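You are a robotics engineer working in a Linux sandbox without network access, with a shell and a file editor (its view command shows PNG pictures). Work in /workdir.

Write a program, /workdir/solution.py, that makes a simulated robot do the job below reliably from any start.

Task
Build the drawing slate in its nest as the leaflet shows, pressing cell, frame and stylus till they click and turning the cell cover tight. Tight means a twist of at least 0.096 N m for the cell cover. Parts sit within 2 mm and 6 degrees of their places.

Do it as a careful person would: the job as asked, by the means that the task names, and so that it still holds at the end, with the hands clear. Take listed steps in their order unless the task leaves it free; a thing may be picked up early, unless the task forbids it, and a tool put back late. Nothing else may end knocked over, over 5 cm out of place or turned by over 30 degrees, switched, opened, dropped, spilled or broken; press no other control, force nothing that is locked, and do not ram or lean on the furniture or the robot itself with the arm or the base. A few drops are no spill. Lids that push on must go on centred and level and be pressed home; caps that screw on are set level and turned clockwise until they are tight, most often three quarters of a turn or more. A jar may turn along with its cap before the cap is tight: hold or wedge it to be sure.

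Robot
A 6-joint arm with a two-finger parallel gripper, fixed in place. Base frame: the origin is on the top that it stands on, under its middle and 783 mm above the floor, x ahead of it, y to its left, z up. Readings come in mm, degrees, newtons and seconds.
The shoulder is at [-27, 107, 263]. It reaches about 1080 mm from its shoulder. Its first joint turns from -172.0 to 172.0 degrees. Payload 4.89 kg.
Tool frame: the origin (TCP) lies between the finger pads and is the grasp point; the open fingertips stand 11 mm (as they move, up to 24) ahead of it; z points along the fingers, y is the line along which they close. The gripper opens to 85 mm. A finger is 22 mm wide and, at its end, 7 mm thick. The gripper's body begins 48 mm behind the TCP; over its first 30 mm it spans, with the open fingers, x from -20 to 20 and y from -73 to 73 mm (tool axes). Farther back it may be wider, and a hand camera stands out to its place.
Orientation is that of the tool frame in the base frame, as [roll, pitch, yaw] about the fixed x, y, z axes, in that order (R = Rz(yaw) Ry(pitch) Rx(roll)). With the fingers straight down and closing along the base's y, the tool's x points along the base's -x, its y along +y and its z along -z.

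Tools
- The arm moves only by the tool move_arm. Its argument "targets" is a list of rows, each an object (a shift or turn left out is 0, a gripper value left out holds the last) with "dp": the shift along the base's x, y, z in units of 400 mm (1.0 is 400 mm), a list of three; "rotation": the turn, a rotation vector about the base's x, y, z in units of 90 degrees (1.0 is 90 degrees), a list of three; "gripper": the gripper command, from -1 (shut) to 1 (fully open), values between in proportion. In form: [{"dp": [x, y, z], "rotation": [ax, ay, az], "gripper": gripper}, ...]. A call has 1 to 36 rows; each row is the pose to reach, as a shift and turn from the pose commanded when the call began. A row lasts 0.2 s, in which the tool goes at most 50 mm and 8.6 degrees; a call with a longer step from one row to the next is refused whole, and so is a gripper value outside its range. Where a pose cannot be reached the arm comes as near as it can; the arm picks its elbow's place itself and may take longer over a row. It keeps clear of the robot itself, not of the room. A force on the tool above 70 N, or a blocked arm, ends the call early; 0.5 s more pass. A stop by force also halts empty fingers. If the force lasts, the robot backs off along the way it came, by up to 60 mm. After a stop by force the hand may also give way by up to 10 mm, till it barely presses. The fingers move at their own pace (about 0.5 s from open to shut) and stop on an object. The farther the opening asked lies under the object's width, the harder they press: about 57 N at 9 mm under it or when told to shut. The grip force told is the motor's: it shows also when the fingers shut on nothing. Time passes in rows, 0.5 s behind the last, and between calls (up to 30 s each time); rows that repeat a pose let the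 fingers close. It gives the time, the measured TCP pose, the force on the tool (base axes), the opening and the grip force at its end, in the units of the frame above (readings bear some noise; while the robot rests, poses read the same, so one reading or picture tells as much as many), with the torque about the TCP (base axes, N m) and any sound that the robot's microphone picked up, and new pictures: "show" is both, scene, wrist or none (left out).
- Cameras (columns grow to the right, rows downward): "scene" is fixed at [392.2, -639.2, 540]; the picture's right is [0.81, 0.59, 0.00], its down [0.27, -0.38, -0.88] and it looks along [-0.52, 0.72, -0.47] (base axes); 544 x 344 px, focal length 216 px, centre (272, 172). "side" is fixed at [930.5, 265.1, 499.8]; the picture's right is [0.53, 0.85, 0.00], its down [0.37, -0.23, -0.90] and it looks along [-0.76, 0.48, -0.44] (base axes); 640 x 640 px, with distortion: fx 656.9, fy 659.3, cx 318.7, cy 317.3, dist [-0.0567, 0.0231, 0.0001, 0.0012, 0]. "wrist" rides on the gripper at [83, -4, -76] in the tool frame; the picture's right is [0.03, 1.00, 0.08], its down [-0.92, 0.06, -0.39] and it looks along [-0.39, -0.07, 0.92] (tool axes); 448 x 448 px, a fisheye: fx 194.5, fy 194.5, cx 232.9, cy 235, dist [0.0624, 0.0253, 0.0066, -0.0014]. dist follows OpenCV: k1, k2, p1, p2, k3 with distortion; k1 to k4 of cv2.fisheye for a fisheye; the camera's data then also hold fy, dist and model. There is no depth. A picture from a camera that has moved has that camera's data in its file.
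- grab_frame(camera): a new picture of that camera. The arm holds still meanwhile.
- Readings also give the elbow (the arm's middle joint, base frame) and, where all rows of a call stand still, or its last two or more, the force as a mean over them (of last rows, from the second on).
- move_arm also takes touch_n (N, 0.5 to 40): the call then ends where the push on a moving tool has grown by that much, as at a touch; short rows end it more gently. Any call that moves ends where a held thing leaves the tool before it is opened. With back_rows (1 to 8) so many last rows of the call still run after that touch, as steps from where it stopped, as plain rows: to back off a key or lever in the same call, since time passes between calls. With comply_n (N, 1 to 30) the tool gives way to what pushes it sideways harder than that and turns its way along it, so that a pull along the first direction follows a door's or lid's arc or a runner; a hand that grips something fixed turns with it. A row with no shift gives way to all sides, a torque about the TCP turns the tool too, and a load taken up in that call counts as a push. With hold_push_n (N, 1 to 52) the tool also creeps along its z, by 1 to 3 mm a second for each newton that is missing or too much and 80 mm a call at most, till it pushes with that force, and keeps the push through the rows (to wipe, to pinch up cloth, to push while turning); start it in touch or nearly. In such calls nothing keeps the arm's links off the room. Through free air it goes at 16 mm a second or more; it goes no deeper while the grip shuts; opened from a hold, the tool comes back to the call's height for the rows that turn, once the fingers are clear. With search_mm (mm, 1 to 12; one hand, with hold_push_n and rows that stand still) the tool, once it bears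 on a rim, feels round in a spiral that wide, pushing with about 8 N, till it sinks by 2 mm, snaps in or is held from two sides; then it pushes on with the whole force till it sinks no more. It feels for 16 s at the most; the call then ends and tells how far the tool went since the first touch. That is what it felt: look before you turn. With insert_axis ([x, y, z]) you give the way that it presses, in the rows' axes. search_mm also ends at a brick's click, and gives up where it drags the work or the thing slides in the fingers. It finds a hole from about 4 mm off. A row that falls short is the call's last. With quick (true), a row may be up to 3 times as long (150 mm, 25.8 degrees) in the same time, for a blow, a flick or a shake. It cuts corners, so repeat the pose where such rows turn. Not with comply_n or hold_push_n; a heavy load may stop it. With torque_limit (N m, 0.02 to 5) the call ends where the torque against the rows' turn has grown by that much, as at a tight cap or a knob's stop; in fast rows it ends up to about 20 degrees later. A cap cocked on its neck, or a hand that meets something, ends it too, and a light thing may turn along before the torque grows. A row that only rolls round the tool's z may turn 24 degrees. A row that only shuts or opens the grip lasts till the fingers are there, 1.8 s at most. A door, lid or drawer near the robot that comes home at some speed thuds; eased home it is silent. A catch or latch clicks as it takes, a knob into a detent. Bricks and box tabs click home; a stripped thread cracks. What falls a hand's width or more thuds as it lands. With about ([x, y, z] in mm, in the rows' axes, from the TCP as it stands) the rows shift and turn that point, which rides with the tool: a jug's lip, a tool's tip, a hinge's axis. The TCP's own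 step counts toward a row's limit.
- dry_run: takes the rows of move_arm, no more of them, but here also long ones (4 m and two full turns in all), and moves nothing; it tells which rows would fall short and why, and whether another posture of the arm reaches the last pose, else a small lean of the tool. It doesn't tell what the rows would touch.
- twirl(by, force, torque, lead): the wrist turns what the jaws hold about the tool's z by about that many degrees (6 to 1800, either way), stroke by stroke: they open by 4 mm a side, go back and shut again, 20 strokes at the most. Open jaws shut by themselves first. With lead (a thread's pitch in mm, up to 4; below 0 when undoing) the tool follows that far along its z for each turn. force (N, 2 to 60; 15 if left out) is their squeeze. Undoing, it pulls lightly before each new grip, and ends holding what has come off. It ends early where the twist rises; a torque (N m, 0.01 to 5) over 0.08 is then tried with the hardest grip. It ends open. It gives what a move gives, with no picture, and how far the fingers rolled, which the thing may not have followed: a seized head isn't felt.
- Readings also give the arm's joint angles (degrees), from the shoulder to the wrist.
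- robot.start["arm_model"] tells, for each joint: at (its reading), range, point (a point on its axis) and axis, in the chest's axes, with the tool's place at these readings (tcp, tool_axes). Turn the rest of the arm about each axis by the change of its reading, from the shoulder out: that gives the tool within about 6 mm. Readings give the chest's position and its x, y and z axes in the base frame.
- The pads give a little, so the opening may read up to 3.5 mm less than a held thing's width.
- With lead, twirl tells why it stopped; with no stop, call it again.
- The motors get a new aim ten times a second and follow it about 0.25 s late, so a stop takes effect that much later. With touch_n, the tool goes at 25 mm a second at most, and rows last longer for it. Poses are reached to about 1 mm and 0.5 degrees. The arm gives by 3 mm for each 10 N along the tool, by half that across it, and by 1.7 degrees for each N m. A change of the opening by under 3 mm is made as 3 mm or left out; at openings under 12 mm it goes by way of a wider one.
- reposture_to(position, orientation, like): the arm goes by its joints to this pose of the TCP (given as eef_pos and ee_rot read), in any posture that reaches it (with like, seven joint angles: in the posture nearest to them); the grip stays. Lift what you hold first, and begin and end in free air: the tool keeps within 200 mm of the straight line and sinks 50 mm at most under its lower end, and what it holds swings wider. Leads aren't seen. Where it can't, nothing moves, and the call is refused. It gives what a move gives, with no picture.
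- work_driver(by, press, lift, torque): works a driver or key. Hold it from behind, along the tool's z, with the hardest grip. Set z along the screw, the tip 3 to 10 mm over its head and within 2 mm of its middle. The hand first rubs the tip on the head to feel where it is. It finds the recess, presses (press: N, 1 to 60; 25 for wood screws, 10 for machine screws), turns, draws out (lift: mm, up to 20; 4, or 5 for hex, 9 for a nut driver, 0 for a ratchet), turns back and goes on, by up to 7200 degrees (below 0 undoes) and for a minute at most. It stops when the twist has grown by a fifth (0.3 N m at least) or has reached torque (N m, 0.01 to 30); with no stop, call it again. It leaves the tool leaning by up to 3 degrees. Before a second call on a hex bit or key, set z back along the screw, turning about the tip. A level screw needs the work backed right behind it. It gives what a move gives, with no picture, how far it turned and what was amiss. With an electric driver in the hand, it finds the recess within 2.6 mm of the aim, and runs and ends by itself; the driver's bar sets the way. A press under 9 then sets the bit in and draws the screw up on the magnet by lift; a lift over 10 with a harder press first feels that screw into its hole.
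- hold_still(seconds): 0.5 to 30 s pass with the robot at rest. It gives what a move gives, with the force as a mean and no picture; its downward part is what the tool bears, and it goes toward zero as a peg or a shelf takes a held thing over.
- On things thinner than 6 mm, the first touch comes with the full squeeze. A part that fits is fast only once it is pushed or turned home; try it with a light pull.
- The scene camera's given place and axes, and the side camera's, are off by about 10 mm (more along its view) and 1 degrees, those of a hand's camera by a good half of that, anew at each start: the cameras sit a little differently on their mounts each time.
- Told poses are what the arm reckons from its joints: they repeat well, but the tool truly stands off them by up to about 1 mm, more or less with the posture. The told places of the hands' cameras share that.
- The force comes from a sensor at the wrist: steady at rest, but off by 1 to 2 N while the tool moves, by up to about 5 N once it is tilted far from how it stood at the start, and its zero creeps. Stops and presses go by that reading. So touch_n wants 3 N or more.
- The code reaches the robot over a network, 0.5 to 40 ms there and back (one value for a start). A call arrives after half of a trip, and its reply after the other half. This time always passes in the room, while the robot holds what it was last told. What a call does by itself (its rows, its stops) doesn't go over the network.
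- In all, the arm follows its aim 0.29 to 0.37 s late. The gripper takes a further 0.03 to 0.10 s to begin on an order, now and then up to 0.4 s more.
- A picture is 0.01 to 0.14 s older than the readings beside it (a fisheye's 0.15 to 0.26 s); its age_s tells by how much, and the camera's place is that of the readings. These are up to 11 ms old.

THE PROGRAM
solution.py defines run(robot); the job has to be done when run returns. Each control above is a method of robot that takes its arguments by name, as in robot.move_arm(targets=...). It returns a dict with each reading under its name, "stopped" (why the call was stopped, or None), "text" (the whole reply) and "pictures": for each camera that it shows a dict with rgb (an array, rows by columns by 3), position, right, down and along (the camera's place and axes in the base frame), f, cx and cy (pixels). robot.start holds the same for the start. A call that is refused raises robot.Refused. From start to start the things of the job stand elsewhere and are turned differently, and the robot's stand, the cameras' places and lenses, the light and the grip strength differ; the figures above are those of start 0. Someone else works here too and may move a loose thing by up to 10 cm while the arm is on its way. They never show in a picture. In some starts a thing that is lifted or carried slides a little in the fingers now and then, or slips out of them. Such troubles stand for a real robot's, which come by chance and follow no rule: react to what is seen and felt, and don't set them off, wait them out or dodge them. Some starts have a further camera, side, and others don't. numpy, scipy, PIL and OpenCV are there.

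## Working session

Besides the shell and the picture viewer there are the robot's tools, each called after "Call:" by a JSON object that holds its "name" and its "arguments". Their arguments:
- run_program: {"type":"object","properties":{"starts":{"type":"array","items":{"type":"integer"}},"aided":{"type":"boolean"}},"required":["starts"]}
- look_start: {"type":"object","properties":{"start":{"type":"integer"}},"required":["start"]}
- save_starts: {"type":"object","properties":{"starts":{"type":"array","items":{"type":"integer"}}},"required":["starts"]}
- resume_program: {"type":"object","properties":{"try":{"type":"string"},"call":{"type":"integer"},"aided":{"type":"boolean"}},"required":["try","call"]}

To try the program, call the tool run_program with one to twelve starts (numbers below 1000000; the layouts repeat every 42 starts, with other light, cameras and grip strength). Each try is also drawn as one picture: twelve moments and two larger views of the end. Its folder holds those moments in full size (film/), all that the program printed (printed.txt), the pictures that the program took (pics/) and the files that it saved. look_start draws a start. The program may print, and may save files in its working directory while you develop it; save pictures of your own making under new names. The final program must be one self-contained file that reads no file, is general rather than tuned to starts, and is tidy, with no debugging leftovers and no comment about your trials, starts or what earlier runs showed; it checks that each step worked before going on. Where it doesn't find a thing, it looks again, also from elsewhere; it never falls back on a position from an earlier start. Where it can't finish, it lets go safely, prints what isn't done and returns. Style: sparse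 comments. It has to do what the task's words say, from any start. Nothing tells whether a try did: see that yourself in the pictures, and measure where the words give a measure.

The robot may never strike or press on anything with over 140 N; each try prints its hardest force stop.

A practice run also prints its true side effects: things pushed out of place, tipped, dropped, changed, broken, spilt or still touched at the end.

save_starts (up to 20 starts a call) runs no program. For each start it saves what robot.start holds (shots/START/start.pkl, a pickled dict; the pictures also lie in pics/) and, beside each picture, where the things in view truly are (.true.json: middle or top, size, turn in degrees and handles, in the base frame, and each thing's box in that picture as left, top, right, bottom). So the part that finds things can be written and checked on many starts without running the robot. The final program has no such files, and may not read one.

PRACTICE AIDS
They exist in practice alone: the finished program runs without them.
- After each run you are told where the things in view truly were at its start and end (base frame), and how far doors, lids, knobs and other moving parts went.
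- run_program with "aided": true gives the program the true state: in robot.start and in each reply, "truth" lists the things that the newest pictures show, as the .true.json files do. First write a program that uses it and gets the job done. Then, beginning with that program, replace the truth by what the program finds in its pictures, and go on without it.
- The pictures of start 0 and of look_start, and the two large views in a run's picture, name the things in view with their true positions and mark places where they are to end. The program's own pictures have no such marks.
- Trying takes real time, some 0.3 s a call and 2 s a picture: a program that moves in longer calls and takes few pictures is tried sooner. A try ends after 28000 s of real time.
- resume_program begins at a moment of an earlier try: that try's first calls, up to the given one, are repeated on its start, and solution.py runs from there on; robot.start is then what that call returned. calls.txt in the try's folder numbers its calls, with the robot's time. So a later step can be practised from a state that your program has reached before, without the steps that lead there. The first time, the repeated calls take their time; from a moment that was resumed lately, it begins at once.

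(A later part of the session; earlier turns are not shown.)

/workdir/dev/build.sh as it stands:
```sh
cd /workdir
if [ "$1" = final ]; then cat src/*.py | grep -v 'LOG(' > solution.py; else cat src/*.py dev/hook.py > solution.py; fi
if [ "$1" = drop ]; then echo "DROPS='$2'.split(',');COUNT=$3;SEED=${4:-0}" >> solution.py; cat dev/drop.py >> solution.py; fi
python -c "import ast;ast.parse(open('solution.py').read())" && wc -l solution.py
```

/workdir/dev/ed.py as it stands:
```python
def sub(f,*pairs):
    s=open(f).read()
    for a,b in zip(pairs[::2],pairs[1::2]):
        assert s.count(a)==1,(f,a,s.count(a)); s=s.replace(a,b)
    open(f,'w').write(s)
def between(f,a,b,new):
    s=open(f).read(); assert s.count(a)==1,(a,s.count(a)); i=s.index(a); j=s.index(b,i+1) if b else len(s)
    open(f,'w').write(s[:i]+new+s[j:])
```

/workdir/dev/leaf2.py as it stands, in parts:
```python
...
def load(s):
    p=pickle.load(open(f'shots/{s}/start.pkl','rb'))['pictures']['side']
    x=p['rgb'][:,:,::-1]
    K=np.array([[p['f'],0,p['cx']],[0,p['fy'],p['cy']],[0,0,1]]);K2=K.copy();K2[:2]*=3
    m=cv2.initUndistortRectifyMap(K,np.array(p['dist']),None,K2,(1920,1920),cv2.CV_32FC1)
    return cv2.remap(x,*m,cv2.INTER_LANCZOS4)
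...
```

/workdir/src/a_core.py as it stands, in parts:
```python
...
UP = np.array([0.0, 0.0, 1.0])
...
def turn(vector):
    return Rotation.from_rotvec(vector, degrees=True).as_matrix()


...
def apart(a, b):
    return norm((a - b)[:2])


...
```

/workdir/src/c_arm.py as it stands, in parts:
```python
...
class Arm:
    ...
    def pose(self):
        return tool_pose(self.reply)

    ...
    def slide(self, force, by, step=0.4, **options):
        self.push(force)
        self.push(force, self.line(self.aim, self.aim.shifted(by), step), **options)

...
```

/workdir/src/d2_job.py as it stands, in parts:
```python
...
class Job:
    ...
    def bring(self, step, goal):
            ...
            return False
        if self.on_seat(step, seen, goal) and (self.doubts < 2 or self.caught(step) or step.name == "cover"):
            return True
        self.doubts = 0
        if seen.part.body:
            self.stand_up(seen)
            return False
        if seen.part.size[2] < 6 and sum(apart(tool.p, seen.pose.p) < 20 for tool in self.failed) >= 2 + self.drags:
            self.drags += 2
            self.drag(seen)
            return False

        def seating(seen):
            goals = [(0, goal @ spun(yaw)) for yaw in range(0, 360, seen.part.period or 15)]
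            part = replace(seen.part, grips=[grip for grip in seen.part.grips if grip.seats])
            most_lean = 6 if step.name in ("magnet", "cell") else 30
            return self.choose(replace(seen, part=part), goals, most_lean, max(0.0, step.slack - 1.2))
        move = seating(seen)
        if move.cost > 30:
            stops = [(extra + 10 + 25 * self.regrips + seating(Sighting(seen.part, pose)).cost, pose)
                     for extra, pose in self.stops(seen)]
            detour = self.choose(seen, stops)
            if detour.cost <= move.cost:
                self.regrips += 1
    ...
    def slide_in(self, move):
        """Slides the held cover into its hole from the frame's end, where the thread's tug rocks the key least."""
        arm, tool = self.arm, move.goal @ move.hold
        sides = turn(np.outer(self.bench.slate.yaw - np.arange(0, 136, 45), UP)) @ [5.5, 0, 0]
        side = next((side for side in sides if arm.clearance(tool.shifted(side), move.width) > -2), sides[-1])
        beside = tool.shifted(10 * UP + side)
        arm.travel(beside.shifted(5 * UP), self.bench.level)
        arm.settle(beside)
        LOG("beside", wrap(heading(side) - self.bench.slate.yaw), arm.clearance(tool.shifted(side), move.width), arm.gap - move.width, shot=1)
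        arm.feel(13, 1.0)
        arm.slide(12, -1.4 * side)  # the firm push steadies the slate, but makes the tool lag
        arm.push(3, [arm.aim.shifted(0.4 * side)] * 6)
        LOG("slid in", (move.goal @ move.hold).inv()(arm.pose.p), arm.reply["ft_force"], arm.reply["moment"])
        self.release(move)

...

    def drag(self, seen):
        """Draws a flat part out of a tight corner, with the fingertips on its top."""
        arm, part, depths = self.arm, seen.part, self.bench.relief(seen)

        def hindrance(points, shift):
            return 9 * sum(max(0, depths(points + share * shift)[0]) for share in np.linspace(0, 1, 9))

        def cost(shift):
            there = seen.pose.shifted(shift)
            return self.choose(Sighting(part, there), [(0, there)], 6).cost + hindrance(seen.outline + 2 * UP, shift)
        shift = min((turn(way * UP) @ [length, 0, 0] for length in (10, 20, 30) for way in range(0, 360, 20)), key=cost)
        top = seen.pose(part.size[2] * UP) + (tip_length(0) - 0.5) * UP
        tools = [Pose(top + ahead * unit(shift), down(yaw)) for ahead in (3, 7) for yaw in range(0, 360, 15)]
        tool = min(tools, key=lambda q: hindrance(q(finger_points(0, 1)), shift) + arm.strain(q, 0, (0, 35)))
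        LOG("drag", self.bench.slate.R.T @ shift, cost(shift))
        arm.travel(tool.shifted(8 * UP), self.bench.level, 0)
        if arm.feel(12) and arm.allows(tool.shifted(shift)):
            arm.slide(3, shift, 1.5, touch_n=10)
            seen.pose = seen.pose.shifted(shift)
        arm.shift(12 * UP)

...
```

```bash
cd /workdir && cat dev/mkresume.py; cat dev/stir.py; awk '{print}' runs/118_start12618/calls.txt | awk '$0 ~ /8[0-5][0-9]\./' | head -60
```

```text
# python dev/mkresume.py RUN T : after build.sh, append the state of RUN at the trouble at time T; prints the call to resume from
from geo import *
import base64
run,t=sys.argv[1],float(sys.argv[2]); d=pickle.load(open(f'runs/{run}/log.pkl','rb')); B=[b for b in d['B'] if b['t']<=t][-1]
st=pickle.load(open(f"shots/{int(run.split('start')[1])%42}/start.pkl",'rb'))
X=dict(B=B,S=d['L'][0]['S'],mount=d['L'][-1]['mount'],balance=d['L'][-1]['balance'],model=st['arm_model'])
open('solution.py','a').write('''
import base64
_X=pickle.loads(base64.b64decode(%r))
def _ri(self,robot):
    robot.start=dict(robot.r.start,pictures=robot.grab_frame(camera='wrist')['pictures'],arm_model=_X['model'],truth=[1]); _i(self,robot)
    n=len(_X['B']['seated']); self.done,self.todo=self.todo[:n],self.todo[n:%s]
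Job.__init__=_ri
def _rb(b,arm):
    B=_X['B']; b.arm=arm; b.slate=Pose(*_X['S'][:2]); b.scale=_X['S'][2]; b.parts=make_parts(b.scale); b.posts=B['posts']; b.pocket=b.slate@Pose(np.multiply(SLIDER_SEAT,b.scale)); b.to_leaflet=Pose(*B['leaf']); b.surveys=1
    arm.room=lambda p: box_distance(b.to_leaflet(p) - [230, 2, 160], [230, 5, 165]); arm.exits=b.exits; arm.mount=Pose(*_X['mount']); arm.balance=_X['balance']
    un=lambda x: Sighting(b.parts[x['name']],Pose(x['p'],x['R']),x['views'])
    b.leads={n:[un(x) for x in l] for n,l in B['leads'].items()}; b.seated=[un(x) for x in B['seated']]; n=B['seen']['name']; b.strayed={n}
    b.leads[n][0].pose=Pose([*arm.pose.p[:2],b.slate.p[2]])
Bench.__init__=_rb
'''%(base64.b64encode(pickle.dumps(X)),'n+1' if 'all' not in sys.argv else ''))
print([l.split()[0] for l in open(f'runs/{run}/calls.txt') if 'move_arm' in l and float(l.split()[1])<=t+.6][-1])
import glob,pickle,sys
for f in sorted(glob.glob(f'runs/{sys.argv[1]}*/log.txt')):
    T=[l.split() for l in open(f)]; L=pickle.load(open(f[:-3]+'pkl','rb'))['L']
    def g(i,n,step):
        for j in range(i,i+40*step,step):
            for t in (L[j]['truth'] or []) if 0<=j<len(L) else []:
                if t['name']==n: return t
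    out=[]
    for w in T:
        if len(w)>3 and w[2]=='beside':
            i=int(w[1][1:]); a,b=g(i,'erase key',-1),g(i+1,'erase key',1)
            out.append('side %.0f room %.0f stir %s'%(float(w[3]),float(w[4]),a and b and (b['yaw']-a['yaw']+180)%360-180))
    H=[' '.join(w[3:5]) for w in T if len(w)>3 and w[2]=='HEIGHT' and w[3] in('key','slider')]
    print(f.split('/')[1],*out,H,'end tilts',[t['tilt'] for t in L[-1]['truth'] or [] if t['name'] in('erase key','lock slider','cell cover','slate frame','screen panel')])
442 800.9 s move_arm
443 802.8 s move_arm
444 804.7 s move_arm
445 806.1 s move_arm
446 810.7 s move_arm
447 812.8 s move_arm
448 812.8 s grab_frame
449 814.1 s move_arm
450 818.7 s move_arm
451 820.4 s move_arm
452 823.1 s move_arm
453 825.0 s move_arm
454 826.9 s move_arm
455 827.8 s move_arm
456 830.3 s move_arm
457 832.9 s move_arm
458 834.8 s move_arm
459 836.7 s move_arm
460 837.6 s move_arm
461 839.0 s move_arm
462 842.8 s move_arm
463 845.0 s move_arm
464 845.0 s grab_frame
465 849.8 s move_arm
466 851.5 s move_arm
467 851.5 s grab_frame
468 852.9 s move_arm
469 854.0 s move_arm
470 857.8 s move_arm
471 859.5 s move_arm
472 859.5 s grab_frame
```

```bash
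cd /workdir && cat src/d1_bench.py
```

```text
# ---------------------------------------------------------------- the bench and where things are on it

HAND_YAWS = range(-165, 166, 15)


def box_distance(points, half):
    """Signed distance from a box about the origin."""
    beyond = abs(points) - half
    return norm(np.maximum(beyond, 0), axis=-1) + np.minimum(beyond.max(-1), 0)


@dataclass(eq=False)
class Sighting:
    part: Part
    pose: Pose
    views: list = None

    def distance(self, points, axes=3):
        half = self.part.size / 2
        return box_distance((self.pose.inv()(points) - half * UP)[..., :axes], half[:axes]).min()

    @property
    def outline(self):
        return self.pose(self.part.shape.edges[::3, 0])

    @property
    def upturned(self):
        """Whether it shows its underside: a key's has no chamfer, and a cell's or a cover's is blank."""
        if self.part.name == "key" and not self.part.body:
            return np.mean([face_width(view, self.part, self.pose) for view in self.views]) > 0.83
        return self.part.name in ("cell", "cover") and max(unevenness(view, self.pose) for view in self.views) < 0.035

    def bareness(self, view):
        """The share of its top's place where the blue back, the green board or a dark hole shows instead."""
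        spots = np.vstack([circle(20) * size / 20 for size in (0.2, 0.4, 0.55)])
        red, green, blue = view.sample(view.project(self.pose(np.c_[spots, np.ones(len(spots))] * self.part.size))).T
        return np.mean((np.maximum(green, blue) > 1.15 * red + 3) | (red < 110 * bool(self.part.colour)))


class Bench:
    """Finds the nest, the leaflet and the loose parts with the hand camera."""

    def __init__(self, arm):
        self.arm, arm.mount = arm, Pose()
        self.leads, self.seated, self.posts, self.strayed, self.surveys = {}, [], [], set(), 0
        self.slate = self.find_nest()
        arm.room, arm.exits = self.room_unseen, self.exits
        views = self.study_nest()
        self.parts, self.pocket = make_parts(self.scale), self.slate @ Pose(np.multiply(SLIDER_SEAT, self.scale))
        self.survey(views)

    @property
    def level(self):
        return self.slate.p[2] + 60

    def find_nest(self):
        arm = self.arm
        ahead = arm.bearing(arm.pose.p)
        for bearing in np.clip(ahead + np.array([0, 35, 70, 15, -35, -70]), -165, 165):
            over = arm.shoulder * [1, 1, 0] + turn([0, 0, bearing]) @ [590, arm.offset, 330]
            with suppress(Trouble):
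                arm.travel(Pose(over, down(bearing) @ turn([0, -15, 0])), 200)
                slate = spot_nest(arm.look())
                if slate:
                    return slate
        raise Trouble("the nest was not found")

    def room_unseen(self, points):
        """Distance from all the space beyond the nest's far end, where the leaflet stands."""
        x, y, z = self.slate.inv()(points).T
        return np.max([95 - x, (0.5 * z - 110 - y) * 0.89, z - 285], 0)

    def exits(self, point):
        """Places to back away to from the leaflet."""
        x, y, z = self.slate.inv()(point)
        return list(self.slate([(min(x, -50), y, z), (-100, -140, z), (x - 40, min(y, -190), z)]))

    def study_nest(self):
        arm = self.arm

        def view(x, y, height, yaw):
            R = down(self.slate.yaw + yaw)
            pose = Pose(self.slate([x, y, height]) - R @ arm.eye * [1, 1, 0], R)
            arm.travel(pose.shifted(min(0, arm.clearance(pose, 85)) * self.slate.R[:, 0]), self.level + 10, 85)
            return arm.look()
        views = [view(-40, -10, 120, 0)]
        arm.balance, self.slate = white_balance(views[0]), spot_nest(views[0]) or self.slate
        views += [view(0, 30, 60, -90), view(-60, 0, 60, 0), view(0, -30, 60, 90)]
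        self.slate, k, _ = calibrate(views, self.slate)
        arm.travel(Pose(self.slate([-18 * k, 26 * k, 46]), down(self.slate.yaw)), self.level, 0)
        if not arm.feel(50, 1.8):
            raise Trouble("the slate's back was not felt where it was seen")
        arm.push(3)
        rise = arm.tip - FLOOR * k - self.slate.p[2]
        self.slate, arm.mount.p = self.slate.shifted(rise * UP), arm.mount.p + rise * views[0].told.R[2]
        views += [view(-28, 78, 42, -70), view(-45, 0, 42, 0), view(-28, -78, 42, 70)]
        self.slate, self.scale, match = calibrate(views, self.slate, level_known=True)
        if match < 0.3:
            raise Trouble("the slate's back was not made out")
        return views

    def look_at(self, point, height, above=1.0, yaws=HAND_YAWS):
        """A picture with the camera (1) or the fingers (0) above a point, as nearly as the room allows."""
        arm, options = self.arm, []
        bearing = arm.bearing(point)
        out, side, _ = turn([0, 0, bearing]).T
        for yaw, lean, short in itertools.product(yaws, (0, 10, 20, 30), (0, 25, -40, 60, -100, 120)):
            R = turn(-lean * side) @ down(bearing + yaw)
            over = point - short * out - R @ (above * arm.eye + (1 - above) * 30 * UP)
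            pose = Pose([*over[:2], self.slate.p[2] + height], R)
            cost = lean / 3 + abs(short) / 3 + norm(turn_of(R @ arm.aim.R.T)) / 60 + arm.strain(pose, 85)
            options.append((cost, pose))
        for cost, pose in sorted(options, key=lambda option: option[0])[:60:12]:
            if cost < np.inf:
                with suppress(Trouble):
                    arm.travel(pose, self.level, 85)
                    return arm.look()
        raise Trouble("a place could not be looked at")

    def survey(self, nest_views=()):
        """Looks the bench over and notes where each part may be; each round looks from other places."""
        step = np.array([-45, 35, 0]) * (0, 1, -1)[self.surveys % 3]
        self.surveys += 1
        views = []
        for place in ((-10, 30), (-190, 30), (-350, 20), (-330, -140), (-130, -150), (20, -160), (170, -180)):
            with suppress(Trouble):
                views.append(self.look_at(self.slate([*place, 0] + step), 115))
        if nest_views:
            beyond = [self.slate @ spun(yaw, (118, -85, -8)) for yaw in range(-8, 9, 2)]
            corner, _ = search([*nest_views, *views], LEAFLET, beyond, 30, 2)
            self.to_leaflet = (corner @ Pose(R=turn([-28, 0, 0]))).inv()
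            self.arm.room = lambda points: box_distance(self.to_leaflet(points) - [230, 2, 160], [230, 5, 165])
        for name, part in self.parts.items():
            hits = [(score - apart(pose.p, view.pose.p) / 2500, pose) for view in views if self.wanted(name)
                    for guise in self.looks(name) for score, pose in spot(view, guise, self.slate.p[2], self.free)]
            self.leads[name] = []
            for _, pose in sorted(hits, key=lambda hit: -hit[0]):
                if all(norm(pose.p - lead.pose.p) > 25 for lead in self.leads[name]):
                    self.leads[name].append(Sighting(part, pose))
            del self.leads[name][5:]

    def wanted(self, name):
        return (2 if name == "magnet" else 1) - sum(seen.part.name == name for seen in self.seated)

    def looks(self, name):
        part = self.parts[name]
        looks = [part] + (guises(part) if name in self.strayed else [])
        if name == "key" and not self.wanted("frame"):  # the frame's yellow turns orange in the shade
            looks.insert(0, replace(part, colour=is_deep_orange, shape=part.shape.toneless(), sure=0.55))
        return looks

    def others(self, seen):
        """The other loose parts, each where it most likely lies."""
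        return [lead for name, leads in self.leads.items() for lead in leads[name == seen.part.name:self.wanted(name)]]

    def free(self, part, eye, points):
        """Where a loose part may be seen: not in the leaflet's drawings, on the belt, or in what only looks like it."""
        a, b = self.to_leaflet(eye), self.to_leaflet(points)
        crossing = a + (b - a) * a[1] / (a[1] - b[..., 1:2] + 1e-9)
        free = (a[1] * b[..., 1] > 0) | (crossing[..., 0] < 0) | (crossing[..., 2] < 0)
        eye, points = self.slate.inv()(eye), self.slate.inv()(points)

        def ground(z):
            return (eye + (points - eye) * (z - eye[2]) / (points[..., 2:] - eye[2]))[..., :2]

        def beyond(z):
            return (abs(ground(z)) - self.parts["frame"].size[:2] / 2).max(-1)
        alike = {"slider": 15} if part.name == "key" else {"magnet": 5, "cell": 5}
        for seen in self.seated:
            if seen.part.name in alike and not part.shape.tone.any():
                top = self.slate.inv()(seen.pose(alike[seen.part.name] * UP))
                free &= norm(ground(top[2]) - top[:2], axis=-1) > seen.part.size[0] / 2 + 4
        for z in (-8, 2):
            if part.colour in (is_orange, is_deep_orange, is_glaring, is_yellow):
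                free &= (beyond(z if self.wanted("frame") else 14) < 0) | (beyond(z) > 23)
            elif part.name == "key":
                free &= beyond(z) < 38
        return free & (points[..., 1] < 150 + part.size[0] / 2) & (points[..., 1] > -290)

    def inspect(self, part, near, seat=None):
        """Looks closely for a part about a point, or just at a seat, and measures it."""
        if self.in_slot(part, near):
            return self.inspect_slot(part, self.pocket)
        height = 45 + part.size[0] / 4
        for _ in range(2):
            top = self.look_at(near, height)
            hits = []
            for level in (near[2], *(self.slate.p[2] + np.array([6, -7]))):
                hits += [(score - apart(pose.p, near) / 300, pose)
                         for score, pose in spot(top, part, level, self.free) if score > part.fair]
            if part.name == "magnet":
                cell = self.parts["cell"]
                crosses = [pose.p for score, pose in spot(top, cell, near[2], self.free) if score > cell.fair + 0.05]
                hits = [hit for hit in hits if all(apart(hit[1].p, p) > 12 for p in crosses)]
            if seat:
                hits = [hit for hit in hits if apart(hit[1].p, seat.p) < 25] or [(0, seat)]
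            if not hits:
                return None
            rough = max(hits, key=lambda hit: hit[0])[1]
            near, off = rough.p, apart(rough.p, near)
            if off < 25:
                break
        views = [top, self.look_at(near, height, above=0)]
        posture, pose, match = measure(views, part, rough)
        if match.min() < 0.45 and match.max() > part.sure:
            now = heading(-self.arm.pose.R[:, 0]) - self.arm.bearing(near)
            with suppress(Trouble):
                views.append(self.look_at(near, height, 0, [yaw for yaw in HAND_YAWS if abs(wrap(yaw - now)) > 65]))
                posture, pose, match = measure(views, part, rough)
        LOG("inspect", part.name, self.slate.inv()(pose.p), wrap(pose.yaw - self.slate.yaw), pose.tilt, match, bool(posture.body), sight=Sighting(posture, pose, views))
        second, best = np.sort(match)[-2:]
        credible = 0.35 * second + 0.65 * best > part.sure and second > 0.15 and pose.p[2] > self.slate.p[2] - 14
        return Sighting(posture, pose, views) if credible else None

    def in_slot(self, part, point):
        return part.name == "slider" and not self.wanted("frame") and apart(point, self.pocket.p) < 9

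    def inspect_slot(self, part, pocket):
        """Measures the slider by what shows of it above the frame, upright or cocked toward either end."""
        views, fits = [self.look_at(pocket.p, 48, 0, [yaw]) for yaw in (-90, 90, 0)], []
        for lean in (0, -27, 27):
            pose = pocket @ Pose(12.8 * UP, turn([0, lean, 0])) @ Pose((-9.7 if lean else -12.8) * UP)
            shape = part.shape.only(lambda *at: pose(np.transpose(at))[:, 2] > pocket.p[2] + 14 * self.scale)
            pose, match = refine(views, shape, pose, (1.5, 0.7, 3, 2), part.colour)
            fits.append((match.mean(), Sighting(replace(part, shape=shape), pose, views)))
        match, seen = max(fits, key=lambda fit: fit[0])
        LOG("slot", np.array([fit[0] for fit in fits]), sight=seen)
        return seen if match > 0.35 and seen.bareness(views[0]) < 0.5 else None

    def find(self, name):
        for again in range(4):
            if again:
                self.survey()
            leads = self.leads[name]
            while leads:
                near = leads.pop(0).pose.p
                for seen in filter(None, (self.inspect(guise, near) for guise in self.looks(name))):
                    leads.insert(0, seen)
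                    x, y, z = self.slate.inv()(seen.pose.p)
                    if (x < -110 or y < -80) and 3 < z < 8.5 and seen.pose.tilt < 3:
                        self.posts += [seen.pose(self.scale * post @ np.eye(2, 3)) for post in SUPPORTS.get(name, [])]
                    return seen
            if again:
                self.strayed.add(name)
        raise Missing(f"the {name} was not found")

    def trays(self, seen):
        """Points of the pale parts trays that lie round a part."""
        view, level = seen.views[0], self.slate.p[2] - 2.3
        plan = Plan(view, Pose([*seen.pose.p[:2], level]), seen.part.size[0] + 70, 0.35)
        pale = np.uint8(is_grey(plan.rgb) & (plan.rgb.min(-1) > 115) & plan.clear)
        own = cv2.convexHull(np.int32(plan.cells(view.on_level(view.project(seen.outline), level))))
        cv2.polylines(cv2.fillConvexPoly(pale, own, 0), [own], True, 0, 8)
        return plan.points[cv2.morphologyEx(pale, cv2.MORPH_OPEN, disc(3)) > 0]

    def relief(self, seen):
        """All else on the bench, as a function that tells how deep points reach into it and into a margin round it."""
        k, to_map = self.scale, (self.slate @ Pose([-560, -340, 0])).inv()
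        back = self.parts["frame"].size[:2]
        flats = [(outline * k, z * k) for outline, z in RELIEF] + [(oblong(*back + 40), -2), (oblong(*back + 10), 1.7)]
        flats = [self.slate(np.c_[outline, np.full(len(outline), z)]) for outline, z in flats] + self.posts
        for thing in self.others(seen) + self.seated:
            points = thing.part.shape.edges[:, 0]
            levels = np.round(points[:, 2])
            flats += [thing.pose(points[levels == z]) + (0 if thing.views else 6) * UP for z in np.unique(levels)]
        ground = min(-2.3, to_map(seen.outline)[:, 2].min(), to_map(seen.pose.p)[2])
        heights = np.full((1200, 1900), ground, np.float32)

        def cells(points):
            x, y, _ = np.int32(2 * to_map(points).T + 0.5)
            return np.clip(y, 0, 1199), np.clip(x, 0, 1899)
        if seen.views:
            heights[cells(self.trays(seen))] = -2.3
        for flat in sorted(map(to_map, flats), key=lambda flat: flat[:, 2].max()):
            cv2.fillConvexPoly(heights, cv2.convexHull(np.int32(np.round(2 * flat[:, :2]))), flat[:, 2].max())
        heights = np.dstack([heights, cv2.dilate(heights, disc(3))])

        def depths(points):
            slope = -2 * self.arm.room(points)[:, None] - (6, 2)
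            return np.maximum(slope, heights[cells(points)] - to_map(points)[:, 2:]).max(0)
        return depths
```

```bash
cd /workdir && diff -rq src bak/src_118; cat > dev/e.py <<'EOF'
from ed import *
sub('src/d2_job.py',
'''            self.drags += 2
            self.drag(seen)
            return False
''','''            self.drags += 2
            self.drag(seen, [turn(way * UP) @ [length, 0, 0] for length in (10, 20, 30) for way in range(0, 360, 20)])
            return False
        if step.name == "cover" and 1.5 < apart(seen.pose.p, goal.p) < 7 and self.drags < 2:
            self.drags += 1
            self.drag(seen, [(goal.p - seen.pose.p) * [1.2, 1.2, 0]])
            return False
''',
'''    def drag(self, seen):
        """Draws a flat part out of a tight corner, with the fingertips on its top."""''',
'''    def drag(self, seen, shifts):
        """Draws a part along by the shift that leaves it the most room, with the fingertips on its top."""''',
'''        shift = min((turn(way * UP) @ [length, 0, 0] for length in (10, 20, 30) for way in range(0, 360, 20)), key=cost)
''','''        shift = min(shifts, key=cost)
''',
'''        arm.slide(12, -1.4 * side)  # the firm push steadies the slate, but makes the tool lag
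''','''        arm.slide(12 if tool.tilt > 165 else 4, -1.4 * side)  # the push steadies the slate, but makes the tool lag
''')
EOF
python dev/e.py && sh dev/build.sh && python dev/mkresume.py 118_start12618 852
```

```text
1859 solution.py
466
```

Call:
{"name": "resume_program", "arguments": {"try": "118_start12618", "call": 466, "aided": true}}

```text
start 12618: the program ran to its end; ended at 1199 s after 175 calls; force stops 0; side effects: none; picture: runs/119_start12618/film.png
truly, at the start (base frame, mm): round magnet middle [206.0, 678.0, 11.0], turned 94.0 degrees; round magnet middle [234.0, 880.0, 11.0], turned -95.0 degrees; slate circuit board middle [93.0, 563.0, 11.0], turned -114.0 degrees; erase key middle [287.0, 895.0, 1.0], turned -7.0 degrees; lock slider middle [277.0, 758.0, 4.0], turned -129.0 degrees; screen panel middle [86.0, 452.0, 11.0], turned -104.0 degrees; coin cell middle [219.0, 782.0, 10.0], turned 110.0 degrees; slate frame middle [-44.0, 479.0, 11.0], turned -7.0 degrees; cell cover middle [166.0, 825.0, 2.0], turned 131.0 degrees; stylus middle [126.0, 639.0, -1.0], turned -176.0 degrees; slate parts board middle [53.0, 499.0, 4.0], turned 84.0 degrees; slate back middle [74.0, 772.0, 9.0], turned 82.0 degrees; small parts board middle [223.0, 806.0, 2.0], turned 82.0 degrees
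truly, at the end (base frame, mm): round magnet middle [75.0, 776.0, 8.0], turned 176.0 degrees; round magnet middle [69.0, 734.0, 8.0], turned -100.0 degrees; slate circuit board middle [82.0, 823.0, 12.0], turned 81.0 degrees; erase key middle [99.0, 820.0, 17.0], turned -50.0 degrees; lock slider middle [112.0, 782.0, 14.0], turned -99.0 degrees; screen panel middle [72.0, 755.0, 14.0], turned -98.0 degrees; coin cell middle [67.0, 825.0, 13.0], turned 98.0 degrees; slate frame middle [74.0, 772.0, 18.0], turned 81.0 degrees; cell cover middle [67.0, 825.0, 23.0], turned 75.0 degrees; stylus middle [79.0, 628.0, -1.0], turned -176.0 degrees; slate back middle [74.0, 772.0, 9.0], turned 81.0 degrees; small parts board middle [223.0, 806.0, 2.0], turned 82.0 degrees; slate parts board middle [53.0, 499.0, 4.0], turned 84.0 degrees; slate leaflet middle [113.0, 1098.0, 139.0], turned 82.0 degrees; battery middle [-205.0, 962.0, 5.0], turned -103.0 degrees; front shell middle [-224.0, 921.0, 5.0], turned 75.0 degrees
Trying the cover again: the cover was not gripped.
troubles 1
```

```bash
cd /workdir && grep -v -E "twist" runs/119_start12618/log.txt | cut -c1-200
```

```text
  864 #1 inspect cover [54.13 14.93 14.41] 0.00 10.26 [0.85 0.6 ] False | err [-0.91 0.44 0.28] 0.00 tilt 13
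  864 #1 CHECK cover [ 3.17 -0.1 0.97] -0.13 10.26
  864 #1 drag [-3.8 0.11 0. ] 95.16
  887 #3 inspect cover [53.81 14.87 14.87] -0.73 7.63 [0.84 0.64] False | err [-0.84 0.41 0.78] -0.00 tilt 13
  887 #3 CHECK cover [ 2.85 -0.17 1.43] -0.86 7.63
  887 #3 drag [-3.42 0.19 0. ] 45.44
  910 #5 inspect cover [54.3 14.72 14.45] -0.39 8.52 [0.85 0.63] False | err [-0.65 0.78 0.34] 0.00 tilt 13
  910 #5 CHECK cover [ 3.34 -0.31 1.01] -0.52 8.52
  910 #5 choose 30.82 27.07 [ 2.16 0.58 26.01] lean 12.00 yaw -59.87
  919 #6 pre [-0.04 0.07 -0.12] [0.82 0.63 0.52] | err [-0.71 0.69 0.2 ] 0.00 tilt 13
  927 #6 touched 1.23
  930 #7 grip [-0.84 -0. -5.26] -4.67 0.10 | hand [ 6.93 1.09 -0.02] 167 tilt 14
  930 #7 TROUBLE cover the cover was not gripped
  945 #9 inspect cover [54.92 15.51 14.09] 1.90 10.14 [0.69 0.65] False | err [-1.5 0.33 -0.04] -0.00 tilt 14
  945 #9 CHECK cover [3.96 0.47 0.66] 1.77 10.14
  945 #9 choose 63.90 27.07 [ 2.23 0. 26.01] lean 12.00 yaw -59.87
  955 #10 pre [0.02 0.05 0.08] [0.68 0.65 0.65] | err [-1.48 0.27 0.02] 0.00 tilt 14
  962 #10 touched 1.24
  966 #11 grip [-0.86 -0. -1.52] -0.17 16.60 | hand [ 7.15 -1.47 -3.79] -180 tilt 13
  986 #12 beside 0.00 5.67 -0.17 | hand [ 5.9 -0.43 -3.27] -180 tilt 3
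  999 #12 slid in [-0.18 0.22 -1.03] [0.0, -0.8, 3.8] [0.02, 0.1, 0.02]
 1021 #13 press slider 0.18
 1023 #13 HEIGHT slider 0.08 
 1031 #13 press key -0.19
 1033 #13 HEIGHT key -0.17 
 1054 #16 inspect cover [51.37 14.7 14.17] -60.15 0.00 [0.75 0.25 0.67] False | err [-1.06 -0.16 -0.87] 0.00 tilt 0
 1054 #16 CHECK cover [ 0.4 -0.33 0.73] -60.29 0.00
 1067 #16 stroke 86 9.00 24.00 -0.80 [-0.6, -0.3, 1.1] 0.10 -0.10
 1081 #16 brisk 0 0.40
 1081 #16 turned 127.45 7.02 0.40 
 1099 #16 stroke 61 9.00 4.51 0.29 [-1.9, 0.2, 1.1] 0.10 0.00
 1110 #16 brisk 0 0.50
 1110 #16 turned 90.15 6.60 0.50 
 1130 #16 stroke 61 9.00 24.00 -0.80 [-0.3, 0.2, 1.2] 0.00 0.20
 1140 #16 brisk 5 -0.50
 1147 #16 turned 89.55 6.65 1.90 
 1159 #16 press cover -0.04
 1161 #16 HEIGHT cover -0.04 
 1180 #17 press slider 0.02
 1181 #17 HEIGHT slider 0.02 
 1189 #17 press key -0.05
 1191 #17 HEIGHT key -0.05 
```

```bash
cd /workdir && ls runs/119_start12618 runs/119_start12618/pics | head -40; sed -n 466,500p runs/119_start12618/calls.txt; cat dev/zoomseq.py; python - <<'EOF'
import pickle
d=pickle.load(open('/workdir/runs/119_start12618/log.pkl','rb'))
print(d.keys())
for k in d:
    print(k,type(d[k]),len(d[k]))
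EOF
```

```text
runs/119_start12618:
calls.txt
film
film.png
log.pkl
log.txt
pics
printed.txt
solution.py

runs/119_start12618/pics:
518_wrist.json
518_wrist.png
521_wrist.json
521_wrist.png
525_wrist.json
525_wrist.png
534_wrist.json
534_wrist.png
537_wrist.json
537_wrist.png
546_wrist.json
546_wrist.png
550_wrist.json
550_wrist.png
553_wrist.json
553_wrist.png
559_wrist.json
559_wrist.png
564_wrist.json
564_wrist.png
567_wrist.json
567_wrist.png
570_wrist.json
570_wrist.png
577_wrist.json
577_wrist.png
589_wrist.json
589_wrist.png
601_wrist.json
466 851.5 s move_arm
467 851.5 s grab_frame
468 855.4 s move_arm
469 857.1 s move_arm
470 857.1 s grab_frame
471 861.9 s move_arm
472 863.6 s move_arm
473 863.6 s grab_frame
474 865.5 s move_arm
475 868.4 s move_arm
476 870.7 s move_arm
477 872.6 s move_arm
478 873.9 s move_arm
479 874.8 s move_arm
480 878.1 s move_arm
481 880.4 s move_arm
482 880.4 s grab_frame
483 885.1 s move_arm
484 886.8 s move_arm
485 886.8 s grab_frame
486 888.5 s move_arm
487 891.4 s move_arm
488 893.7 s move_arm
489 895.6 s move_arm
490 896.9 s move_arm
491 897.8 s move_arm
492 901.1 s move_arm
493 903.4 s move_arm
494 903.4 s grab_frame
495 908.1 s move_arm
496 909.8 s move_arm
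497 909.8 s grab_frame
498 915.9 s move_arm
499 919.4 s move_arm
500 919.5 s grab_frame
import sys,glob,json,cv2,numpy as np
# RUN first last x y z size
r=sys.argv[1]; a,b=map(int,sys.argv[2:4]); P=np.array(list(map(float,sys.argv[4:7]))); size=float(sys.argv[7]); n=int(sys.argv[8]) if len(sys.argv)>8 else 200
ims=[]
for f in sorted(glob.glob(f'runs/{r}/pics/*wrist.png'),key=lambda f:int(f.split('/')[-1].split('_')[0])):
    k=int(f.split('/')[-1].split('_')[0])
    if not a<=k<=b: continue
    j=json.load(open(f[:-3]+'json')); R=np.array([j['right'],j['down'],j['along']]); c=np.array(j['position'])
    d=(P-c); D=np.linalg.norm(d); d/=D
    if (R@d)[2]<0.3 or D>260: continue
    ex=np.cross(d,[0,0,1.]); ex/=np.linalg.norm(ex); ey=np.cross(d,ex)
    g=(np.arange(n)-(n-1)/2)*size/n; X,Y=np.meshgrid(g,g)
    v=(P+X[...,None]*ex+Y[...,None]*ey-c)@R.T
    rr=np.hypot(v[...,0],v[...,1]); th=np.arctan2(rr,v[...,2]); K=j['dist']
    td=th*(1+K[0]*th**2+K[1]*th**4+K[2]*th**6+K[3]*th**8)
    uv=(v[...,:2]*(td/rr)[...,None]*j['f']+[j['cx'],j['cy']]).astype(np.float32)
    im=cv2.remap(cv2.imread(f),uv,None,cv2.INTER_CUBIC)
    cv2.putText(im,str(k),(3,14),0,.5,(255,255,255),2); ims.append(im)
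w=1400//n
while len(ims)%w: ims.append(ims[0]*0)
cv2.imwrite('v/a.png',np.vstack([np.hstack(ims[i:i+w]) for i in range(0,len(ims),w)]))
print(len(ims))
dict_keys(['L', 'S', 'C', 'B'])
L <class 'list'> 19
S <class 'list'> 7
C <class 'list'> 155
B <class 'list'> 4
```

```bash
cd /workdir && python dev/zoomseq.py 119_start12618 518 560 67 827 22 60 340; python - <<'EOF'
import pickle
d=pickle.load(open('/workdir/runs/119_start12618/log.pkl','rb'))
for c in d['C'][3:22]: print(str(c)[:420])
EOF
```

```text
12
{'time': 863.6, 'eef_pos': [65.2, 820.7, 55.1], 'ee_rot': [173.1, 7.0, -145.2], 'ft_force': [-0.5, 0.1, 1.0], 'moment': [-0.07, -0.07, 0.01], 'finger_gap': 85.1, 'grasp_force': 0.0, 'stopped': None, 'heard': None, 'text': "time: 863.6\neef_pos: [65.2, 820.7, 55.1]\nee_rot: [173.1, 7.0, -145.2]\nft_force: [-0.5, 0.1, 1.0]\nmean force: [-0.48, 0.08, 0.98]\nmoment: [-0.07, -0.07, 0.01]\nfinger_gap: 85.1\ngrasp_force: 0.
{'time': 865.5, 'eef_pos': [64.9, 820.9, 63.3], 'ee_rot': [173.1, 7.0, -145.2], 'ft_force': [-0.2, -0.1, 0.9], 'moment': [-0.05, -0.05, 0.0], 'finger_gap': 85.1, 'grasp_force': 0.1, 'stopped': None, 'heard': None, 'text': "time: 865.5\neef_pos: [64.9, 820.9, 63.3]\nee_rot: [173.1, 7.0, -145.2]\nft_force: [-0.2, -0.1, 0.9]\nmean force: [-0.4, -0.05, 0.65]\nmoment: [-0.05, -0.05, 0.0]\nfinger_gap: 85.1\ngrasp_force: 0.
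{'time': 868.4, 'eef_pos': [65.0, 818.6, 61.9], 'ee_rot': [-179.9, 0.0, -165.0], 'ft_force': [0.0, -0.2, -0.4], 'moment': [0.01, 0.0, 0.02], 'finger_gap': 0.0, 'grasp_force': 36.9, 'stopped': None, 'heard': None, 'text': "time: 868.4\neef_pos: [65.0, 818.6, 61.9]\nee_rot: [-179.9, 0.0, -165.0]\nft_force: [0.0, -0.2, -0.4]\nmean force: [0.14, -0.42, -0.09]\nmoment: [0.01, 0.0, 0.02]\nfinger_gap: 0.0\ngrasp_force: 36.9
{'time': 870.7, 'eef_pos': [64.9, 818.7, 55.0], 'ee_rot': [-179.9, 0.0, -164.9], 'ft_force': [0.0, 0.0, 0.9], 'moment': [0.01, 0.01, 0.02], 'finger_gap': 0.0, 'grasp_force': 35.7, 'stopped': "stopped in row 9: the force on the tool changed by as much as was asked; the commanded pose now lies on the row's line, as far along as the tool got", 'heard': None, 'text': "time: 870.7\neef_pos: [64.9, 818.7, 55.0]\nee_rot: [-
{'time': 872.6, 'eef_pos': [64.9, 818.8, 54.9], 'ee_rot': [-179.9, 0.0, -164.9], 'ft_force': [0.3, -0.7, 2.7], 'moment': [0.0, 0.05, 0.02], 'finger_gap': 0.0, 'grasp_force': 36.2, 'stopped': None, 'heard': None, 'text': "time: 872.6\neef_pos: [64.9, 818.8, 54.9]\nee_rot: [-179.9, 0.0, -164.9]\nft_force: [0.3, -0.7, 2.7]\nmean force: [0.14, -0.62, 2.69]\nmoment: [0.0, 0.05, 0.02]\nfinger_gap: 0.0\ngrasp_force: 36.2\nj
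{'time': 873.9, 'eef_pos': [64.5, 814.9, 54.4], 'ee_rot': [-179.9, 0.0, -164.9], 'ft_force': [0.0, 0.3, 2.2], 'moment': [0.01, 0.05, 0.03], 'finger_gap': 0.0, 'grasp_force': 36.0, 'stopped': None, 'heard': None, 'text': "time: 873.9\neef_pos: [64.5, 814.9, 54.4]\nee_rot: [-179.9, 0.0, -164.9]\nft_force: [0.0, 0.3, 2.2]\nmoment: [0.01, 0.05, 0.03]\nfinger_gap: 0.0\ngrasp_force: 36.0\njoint angles: [80.2, 58.2, 0.0, 60
{'time': 874.8, 'eef_pos': [64.5, 814.2, 64.4], 'ee_rot': [-179.9, 0.0, -164.9], 'ft_force': [0.5, -0.6, -0.2], 'moment': [0.07, 0.08, 0.02], 'finger_gap': 0.0, 'grasp_force': 35.9, 'stopped': None, 'heard': None, 'text': "time: 874.8\neef_pos: [64.5, 814.2, 64.4]\nee_rot: [-179.9, 0.0, -164.9]\nft_force: [0.5, -0.6, -0.2]\nmoment: [0.07, 0.08, 0.02]\nfinger_gap: 0.0\ngrasp_force: 35.9\njoint angles: [80.2, 57.4, 0.0
{'time': 878.1, 'eef_pos': [143.0, 791.2, 62.6], 'ee_rot': [-180.0, -0.2, 155.3], 'ft_force': [0.2, -0.9, 0.1], 'moment': [0.11, 0.03, 0.01], 'finger_gap': 0.0, 'grasp_force': 35.8, 'stopped': None, 'heard': None, 'text': "time: 878.1\neef_pos: [143.0, 791.2, 62.6]\nee_rot: [-180.0, -0.2, 155.3]\nft_force: [0.2, -0.9, 0.1]\nmean force: [0.09, 0.07, 0.09]\nmoment: [0.11, 0.03, 0.01]\nfinger_gap: 0.0\ngrasp_force: 35.8
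{'time': 880.4, 'eef_pos': [143.3, 791.2, 54.3], 'ee_rot': [-180.0, -0.2, 155.3], 'ft_force': [0.0, -0.3, 0.2], 'moment': [0.02, 0.01, 0.02], 'finger_gap': 85.1, 'grasp_force': 0.0, 'stopped': None, 'heard': None, 'text': "time: 880.4\neef_pos: [143.3, 791.2, 54.3]\nee_rot: [-180.0, -0.2, 155.3]\nft_force: [0.0, -0.3, 0.2]\nmean force: [0.08, -0.07, 0.22]\nmoment: [0.02, 0.01, 0.02]\nfinger_gap: 85.1\ngrasp_force: 0.
{'time': 885.1, 'eef_pos': [65.4, 821.6, 63.2], 'ee_rot': [173.0, 6.9, -145.4], 'ft_force': [-0.1, -0.4, 0.6], 'moment': [0.0, -0.02, 0.0], 'finger_gap': 85.1, 'grasp_force': 0.1, 'stopped': None, 'heard': None, 'text': "time: 885.1\neef_pos: [65.4, 821.6, 63.2]\nee_rot: [173.0, 6.9, -145.4]\nft_force: [-0.1, -0.4, 0.6]\nmean force: [-0.56, 0.15, 0.74]\nmoment: [0.0, -0.02, 0.0]\nfinger_gap: 85.1\ngrasp_force: 0.1\nj
{'time': 886.8, 'eef_pos': [65.6, 821.5, 54.5], 'ee_rot': [173.0, 6.9, -145.4], 'ft_force': [-0.2, 0.2, 0.9], 'moment': [-0.1, -0.03, 0.02], 'finger_gap': 85.1, 'grasp_force': 0.0, 'stopped': None, 'heard': None, 'text': "time: 886.8\neef_pos: [65.6, 821.5, 54.5]\nee_rot: [173.0, 6.9, -145.4]\nft_force: [-0.2, 0.2, 0.9]\nmean force: [-0.34, 0.19, 0.95]\nmoment: [-0.1, -0.03, 0.02]\nfinger_gap: 85.1\ngrasp_force: 0.0\
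{'time': 888.5, 'eef_pos': [65.5, 821.5, 63.0], 'ee_rot': [173.0, 6.9, -145.4], 'ft_force': [-0.9, 0.0, 0.4], 'moment': [-0.05, -0.13, -0.02], 'finger_gap': 85.1, 'grasp_force': 0.0, 'stopped': None, 'heard': None, 'text': "time: 888.5\neef_pos: [65.5, 821.5, 63.0]\nee_rot: [173.0, 6.9, -145.4]\nft_force: [-0.9, 0.0, 0.4]\nmean force: [-0.61, 0.03, 0.64]\nmoment: [-0.05, -0.13, -0.02]\nfinger_gap: 85.1\ngrasp_force: 
{'time': 891.4, 'eef_pos': [64.6, 818.2, 62.5], 'ee_rot': [-179.9, 0.1, -165.1], 'ft_force': [0.1, -0.1, -0.3], 'moment': [-0.01, 0.02, 0.03], 'finger_gap': 0.0, 'grasp_force': 34.5, 'stopped': None, 'heard': None, 'text': "time: 891.4\neef_pos: [64.6, 818.2, 62.5]\nee_rot: [-179.9, 0.1, -165.1]\nft_force: [0.1, -0.1, -0.3]\nmean force: [0.16, -0.11, -0.2]\nmoment: [-0.01, 0.02, 0.03]\nfinger_gap: 0.0\ngrasp_force: 3
{'time': 893.7, 'eef_pos': [64.5, 818.5, 55.0], 'ee_rot': [-179.9, 0.1, -165.1], 'ft_force': [0.1, -0.5, 1.0], 'moment': [0.07, 0.03, 0.03], 'finger_gap': 0.0, 'grasp_force': 34.3, 'stopped': "stopped in row 9: the force on the tool changed by as much as was asked; the commanded pose now lies on the row's line, as far along as the tool got", 'heard': None, 'text': "time: 893.7\neef_pos: [64.5, 818.5, 55.0]\nee_rot: [
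{'time': 895.6, 'eef_pos': [64.6, 818.5, 54.9], 'ee_rot': [-179.9, 0.2, -165.1], 'ft_force': [-0.4, -0.9, 3.1], 'moment': [0.06, -0.02, 0.03], 'finger_gap': 0.0, 'grasp_force': 34.2, 'stopped': None, 'heard': None, 'text': "time: 895.6\neef_pos: [64.6, 818.5, 54.9]\nee_rot: [-179.9, 0.2, -165.1]\nft_force: [-0.4, -0.9, 3.1]\nmean force: [-0.13, -0.93, 2.6]\nmoment: [0.06, -0.02, 0.03]\nfinger_gap: 0.0\ngrasp_force: 3
{'time': 896.9, 'eef_pos': [64.3, 814.9, 54.3], 'ee_rot': [-179.9, 0.2, -165.1], 'ft_force': [-0.2, 0.5, 2.2], 'moment': [0.01, 0.02, 0.03], 'finger_gap': 0.0, 'grasp_force': 34.0, 'stopped': None, 'heard': None, 'text': "time: 896.9\neef_pos: [64.3, 814.9, 54.3]\nee_rot: [-179.9, 0.2, -165.1]\nft_force: [-0.2, 0.5, 2.2]\nmoment: [0.01, 0.02, 0.03]\nfinger_gap: 0.0\ngrasp_force: 34.0\njoint angles: [80.3, 58.2, 0.0, 
{'time': 897.8, 'eef_pos': [64.2, 814.9, 65.2], 'ee_rot': [-179.9, 0.1, -165.1], 'ft_force': [0.5, -0.4, -0.7], 'moment': [0.03, 0.09, 0.01], 'finger_gap': 0.0, 'grasp_force': 34.5, 'stopped': None, 'heard': None, 'text': "time: 897.8\neef_pos: [64.2, 814.9, 65.2]\nee_rot: [-179.9, 0.1, -165.1]\nft_force: [0.5, -0.4, -0.7]\nmoment: [0.03, 0.09, 0.01]\nfinger_gap: 0.0\ngrasp_force: 34.5\njoint angles: [80.3, 57.4, 0.0
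{'time': 901.1, 'eef_pos': [143.4, 790.9, 63.0], 'ee_rot': [-179.9, -0.2, 155.4], 'ft_force': [-0.2, -0.8, -0.1], 'moment': [0.09, -0.03, 0.01], 'finger_gap': 0.0, 'grasp_force': 34.6, 'stopped': None, 'heard': None, 'text': "time: 901.1\neef_pos: [143.4, 790.9, 63.0]\nee_rot: [-179.9, -0.2, 155.4]\nft_force: [-0.2, -0.8, -0.1]\nmean force: [0.01, 0.08, 0.15]\nmoment: [0.09, -0.03, 0.01]\nfinger_gap: 0.0\ngrasp_force
{'time': 903.4, 'eef_pos': [143.4, 791.2, 54.7], 'ee_rot': [-179.9, -0.2, 155.4], 'ft_force': [0.1, -0.5, 0.5], 'moment': [0.05, 0.02, 0.03], 'finger_gap': 85.1, 'grasp_force': 0.2, 'stopped': None, 'heard': None, 'text': "time: 903.4\neef_pos: [143.4, 791.2, 54.7]\nee_rot: [-179.9, -0.2, 155.4]\nft_force: [0.1, -0.5, 0.5]\nmean force: [0.21, -0.61, 0.19]\nmoment: [0.05, 0.02, 0.03]\nfinger_gap: 85.1\ngrasp_force: 0.
```

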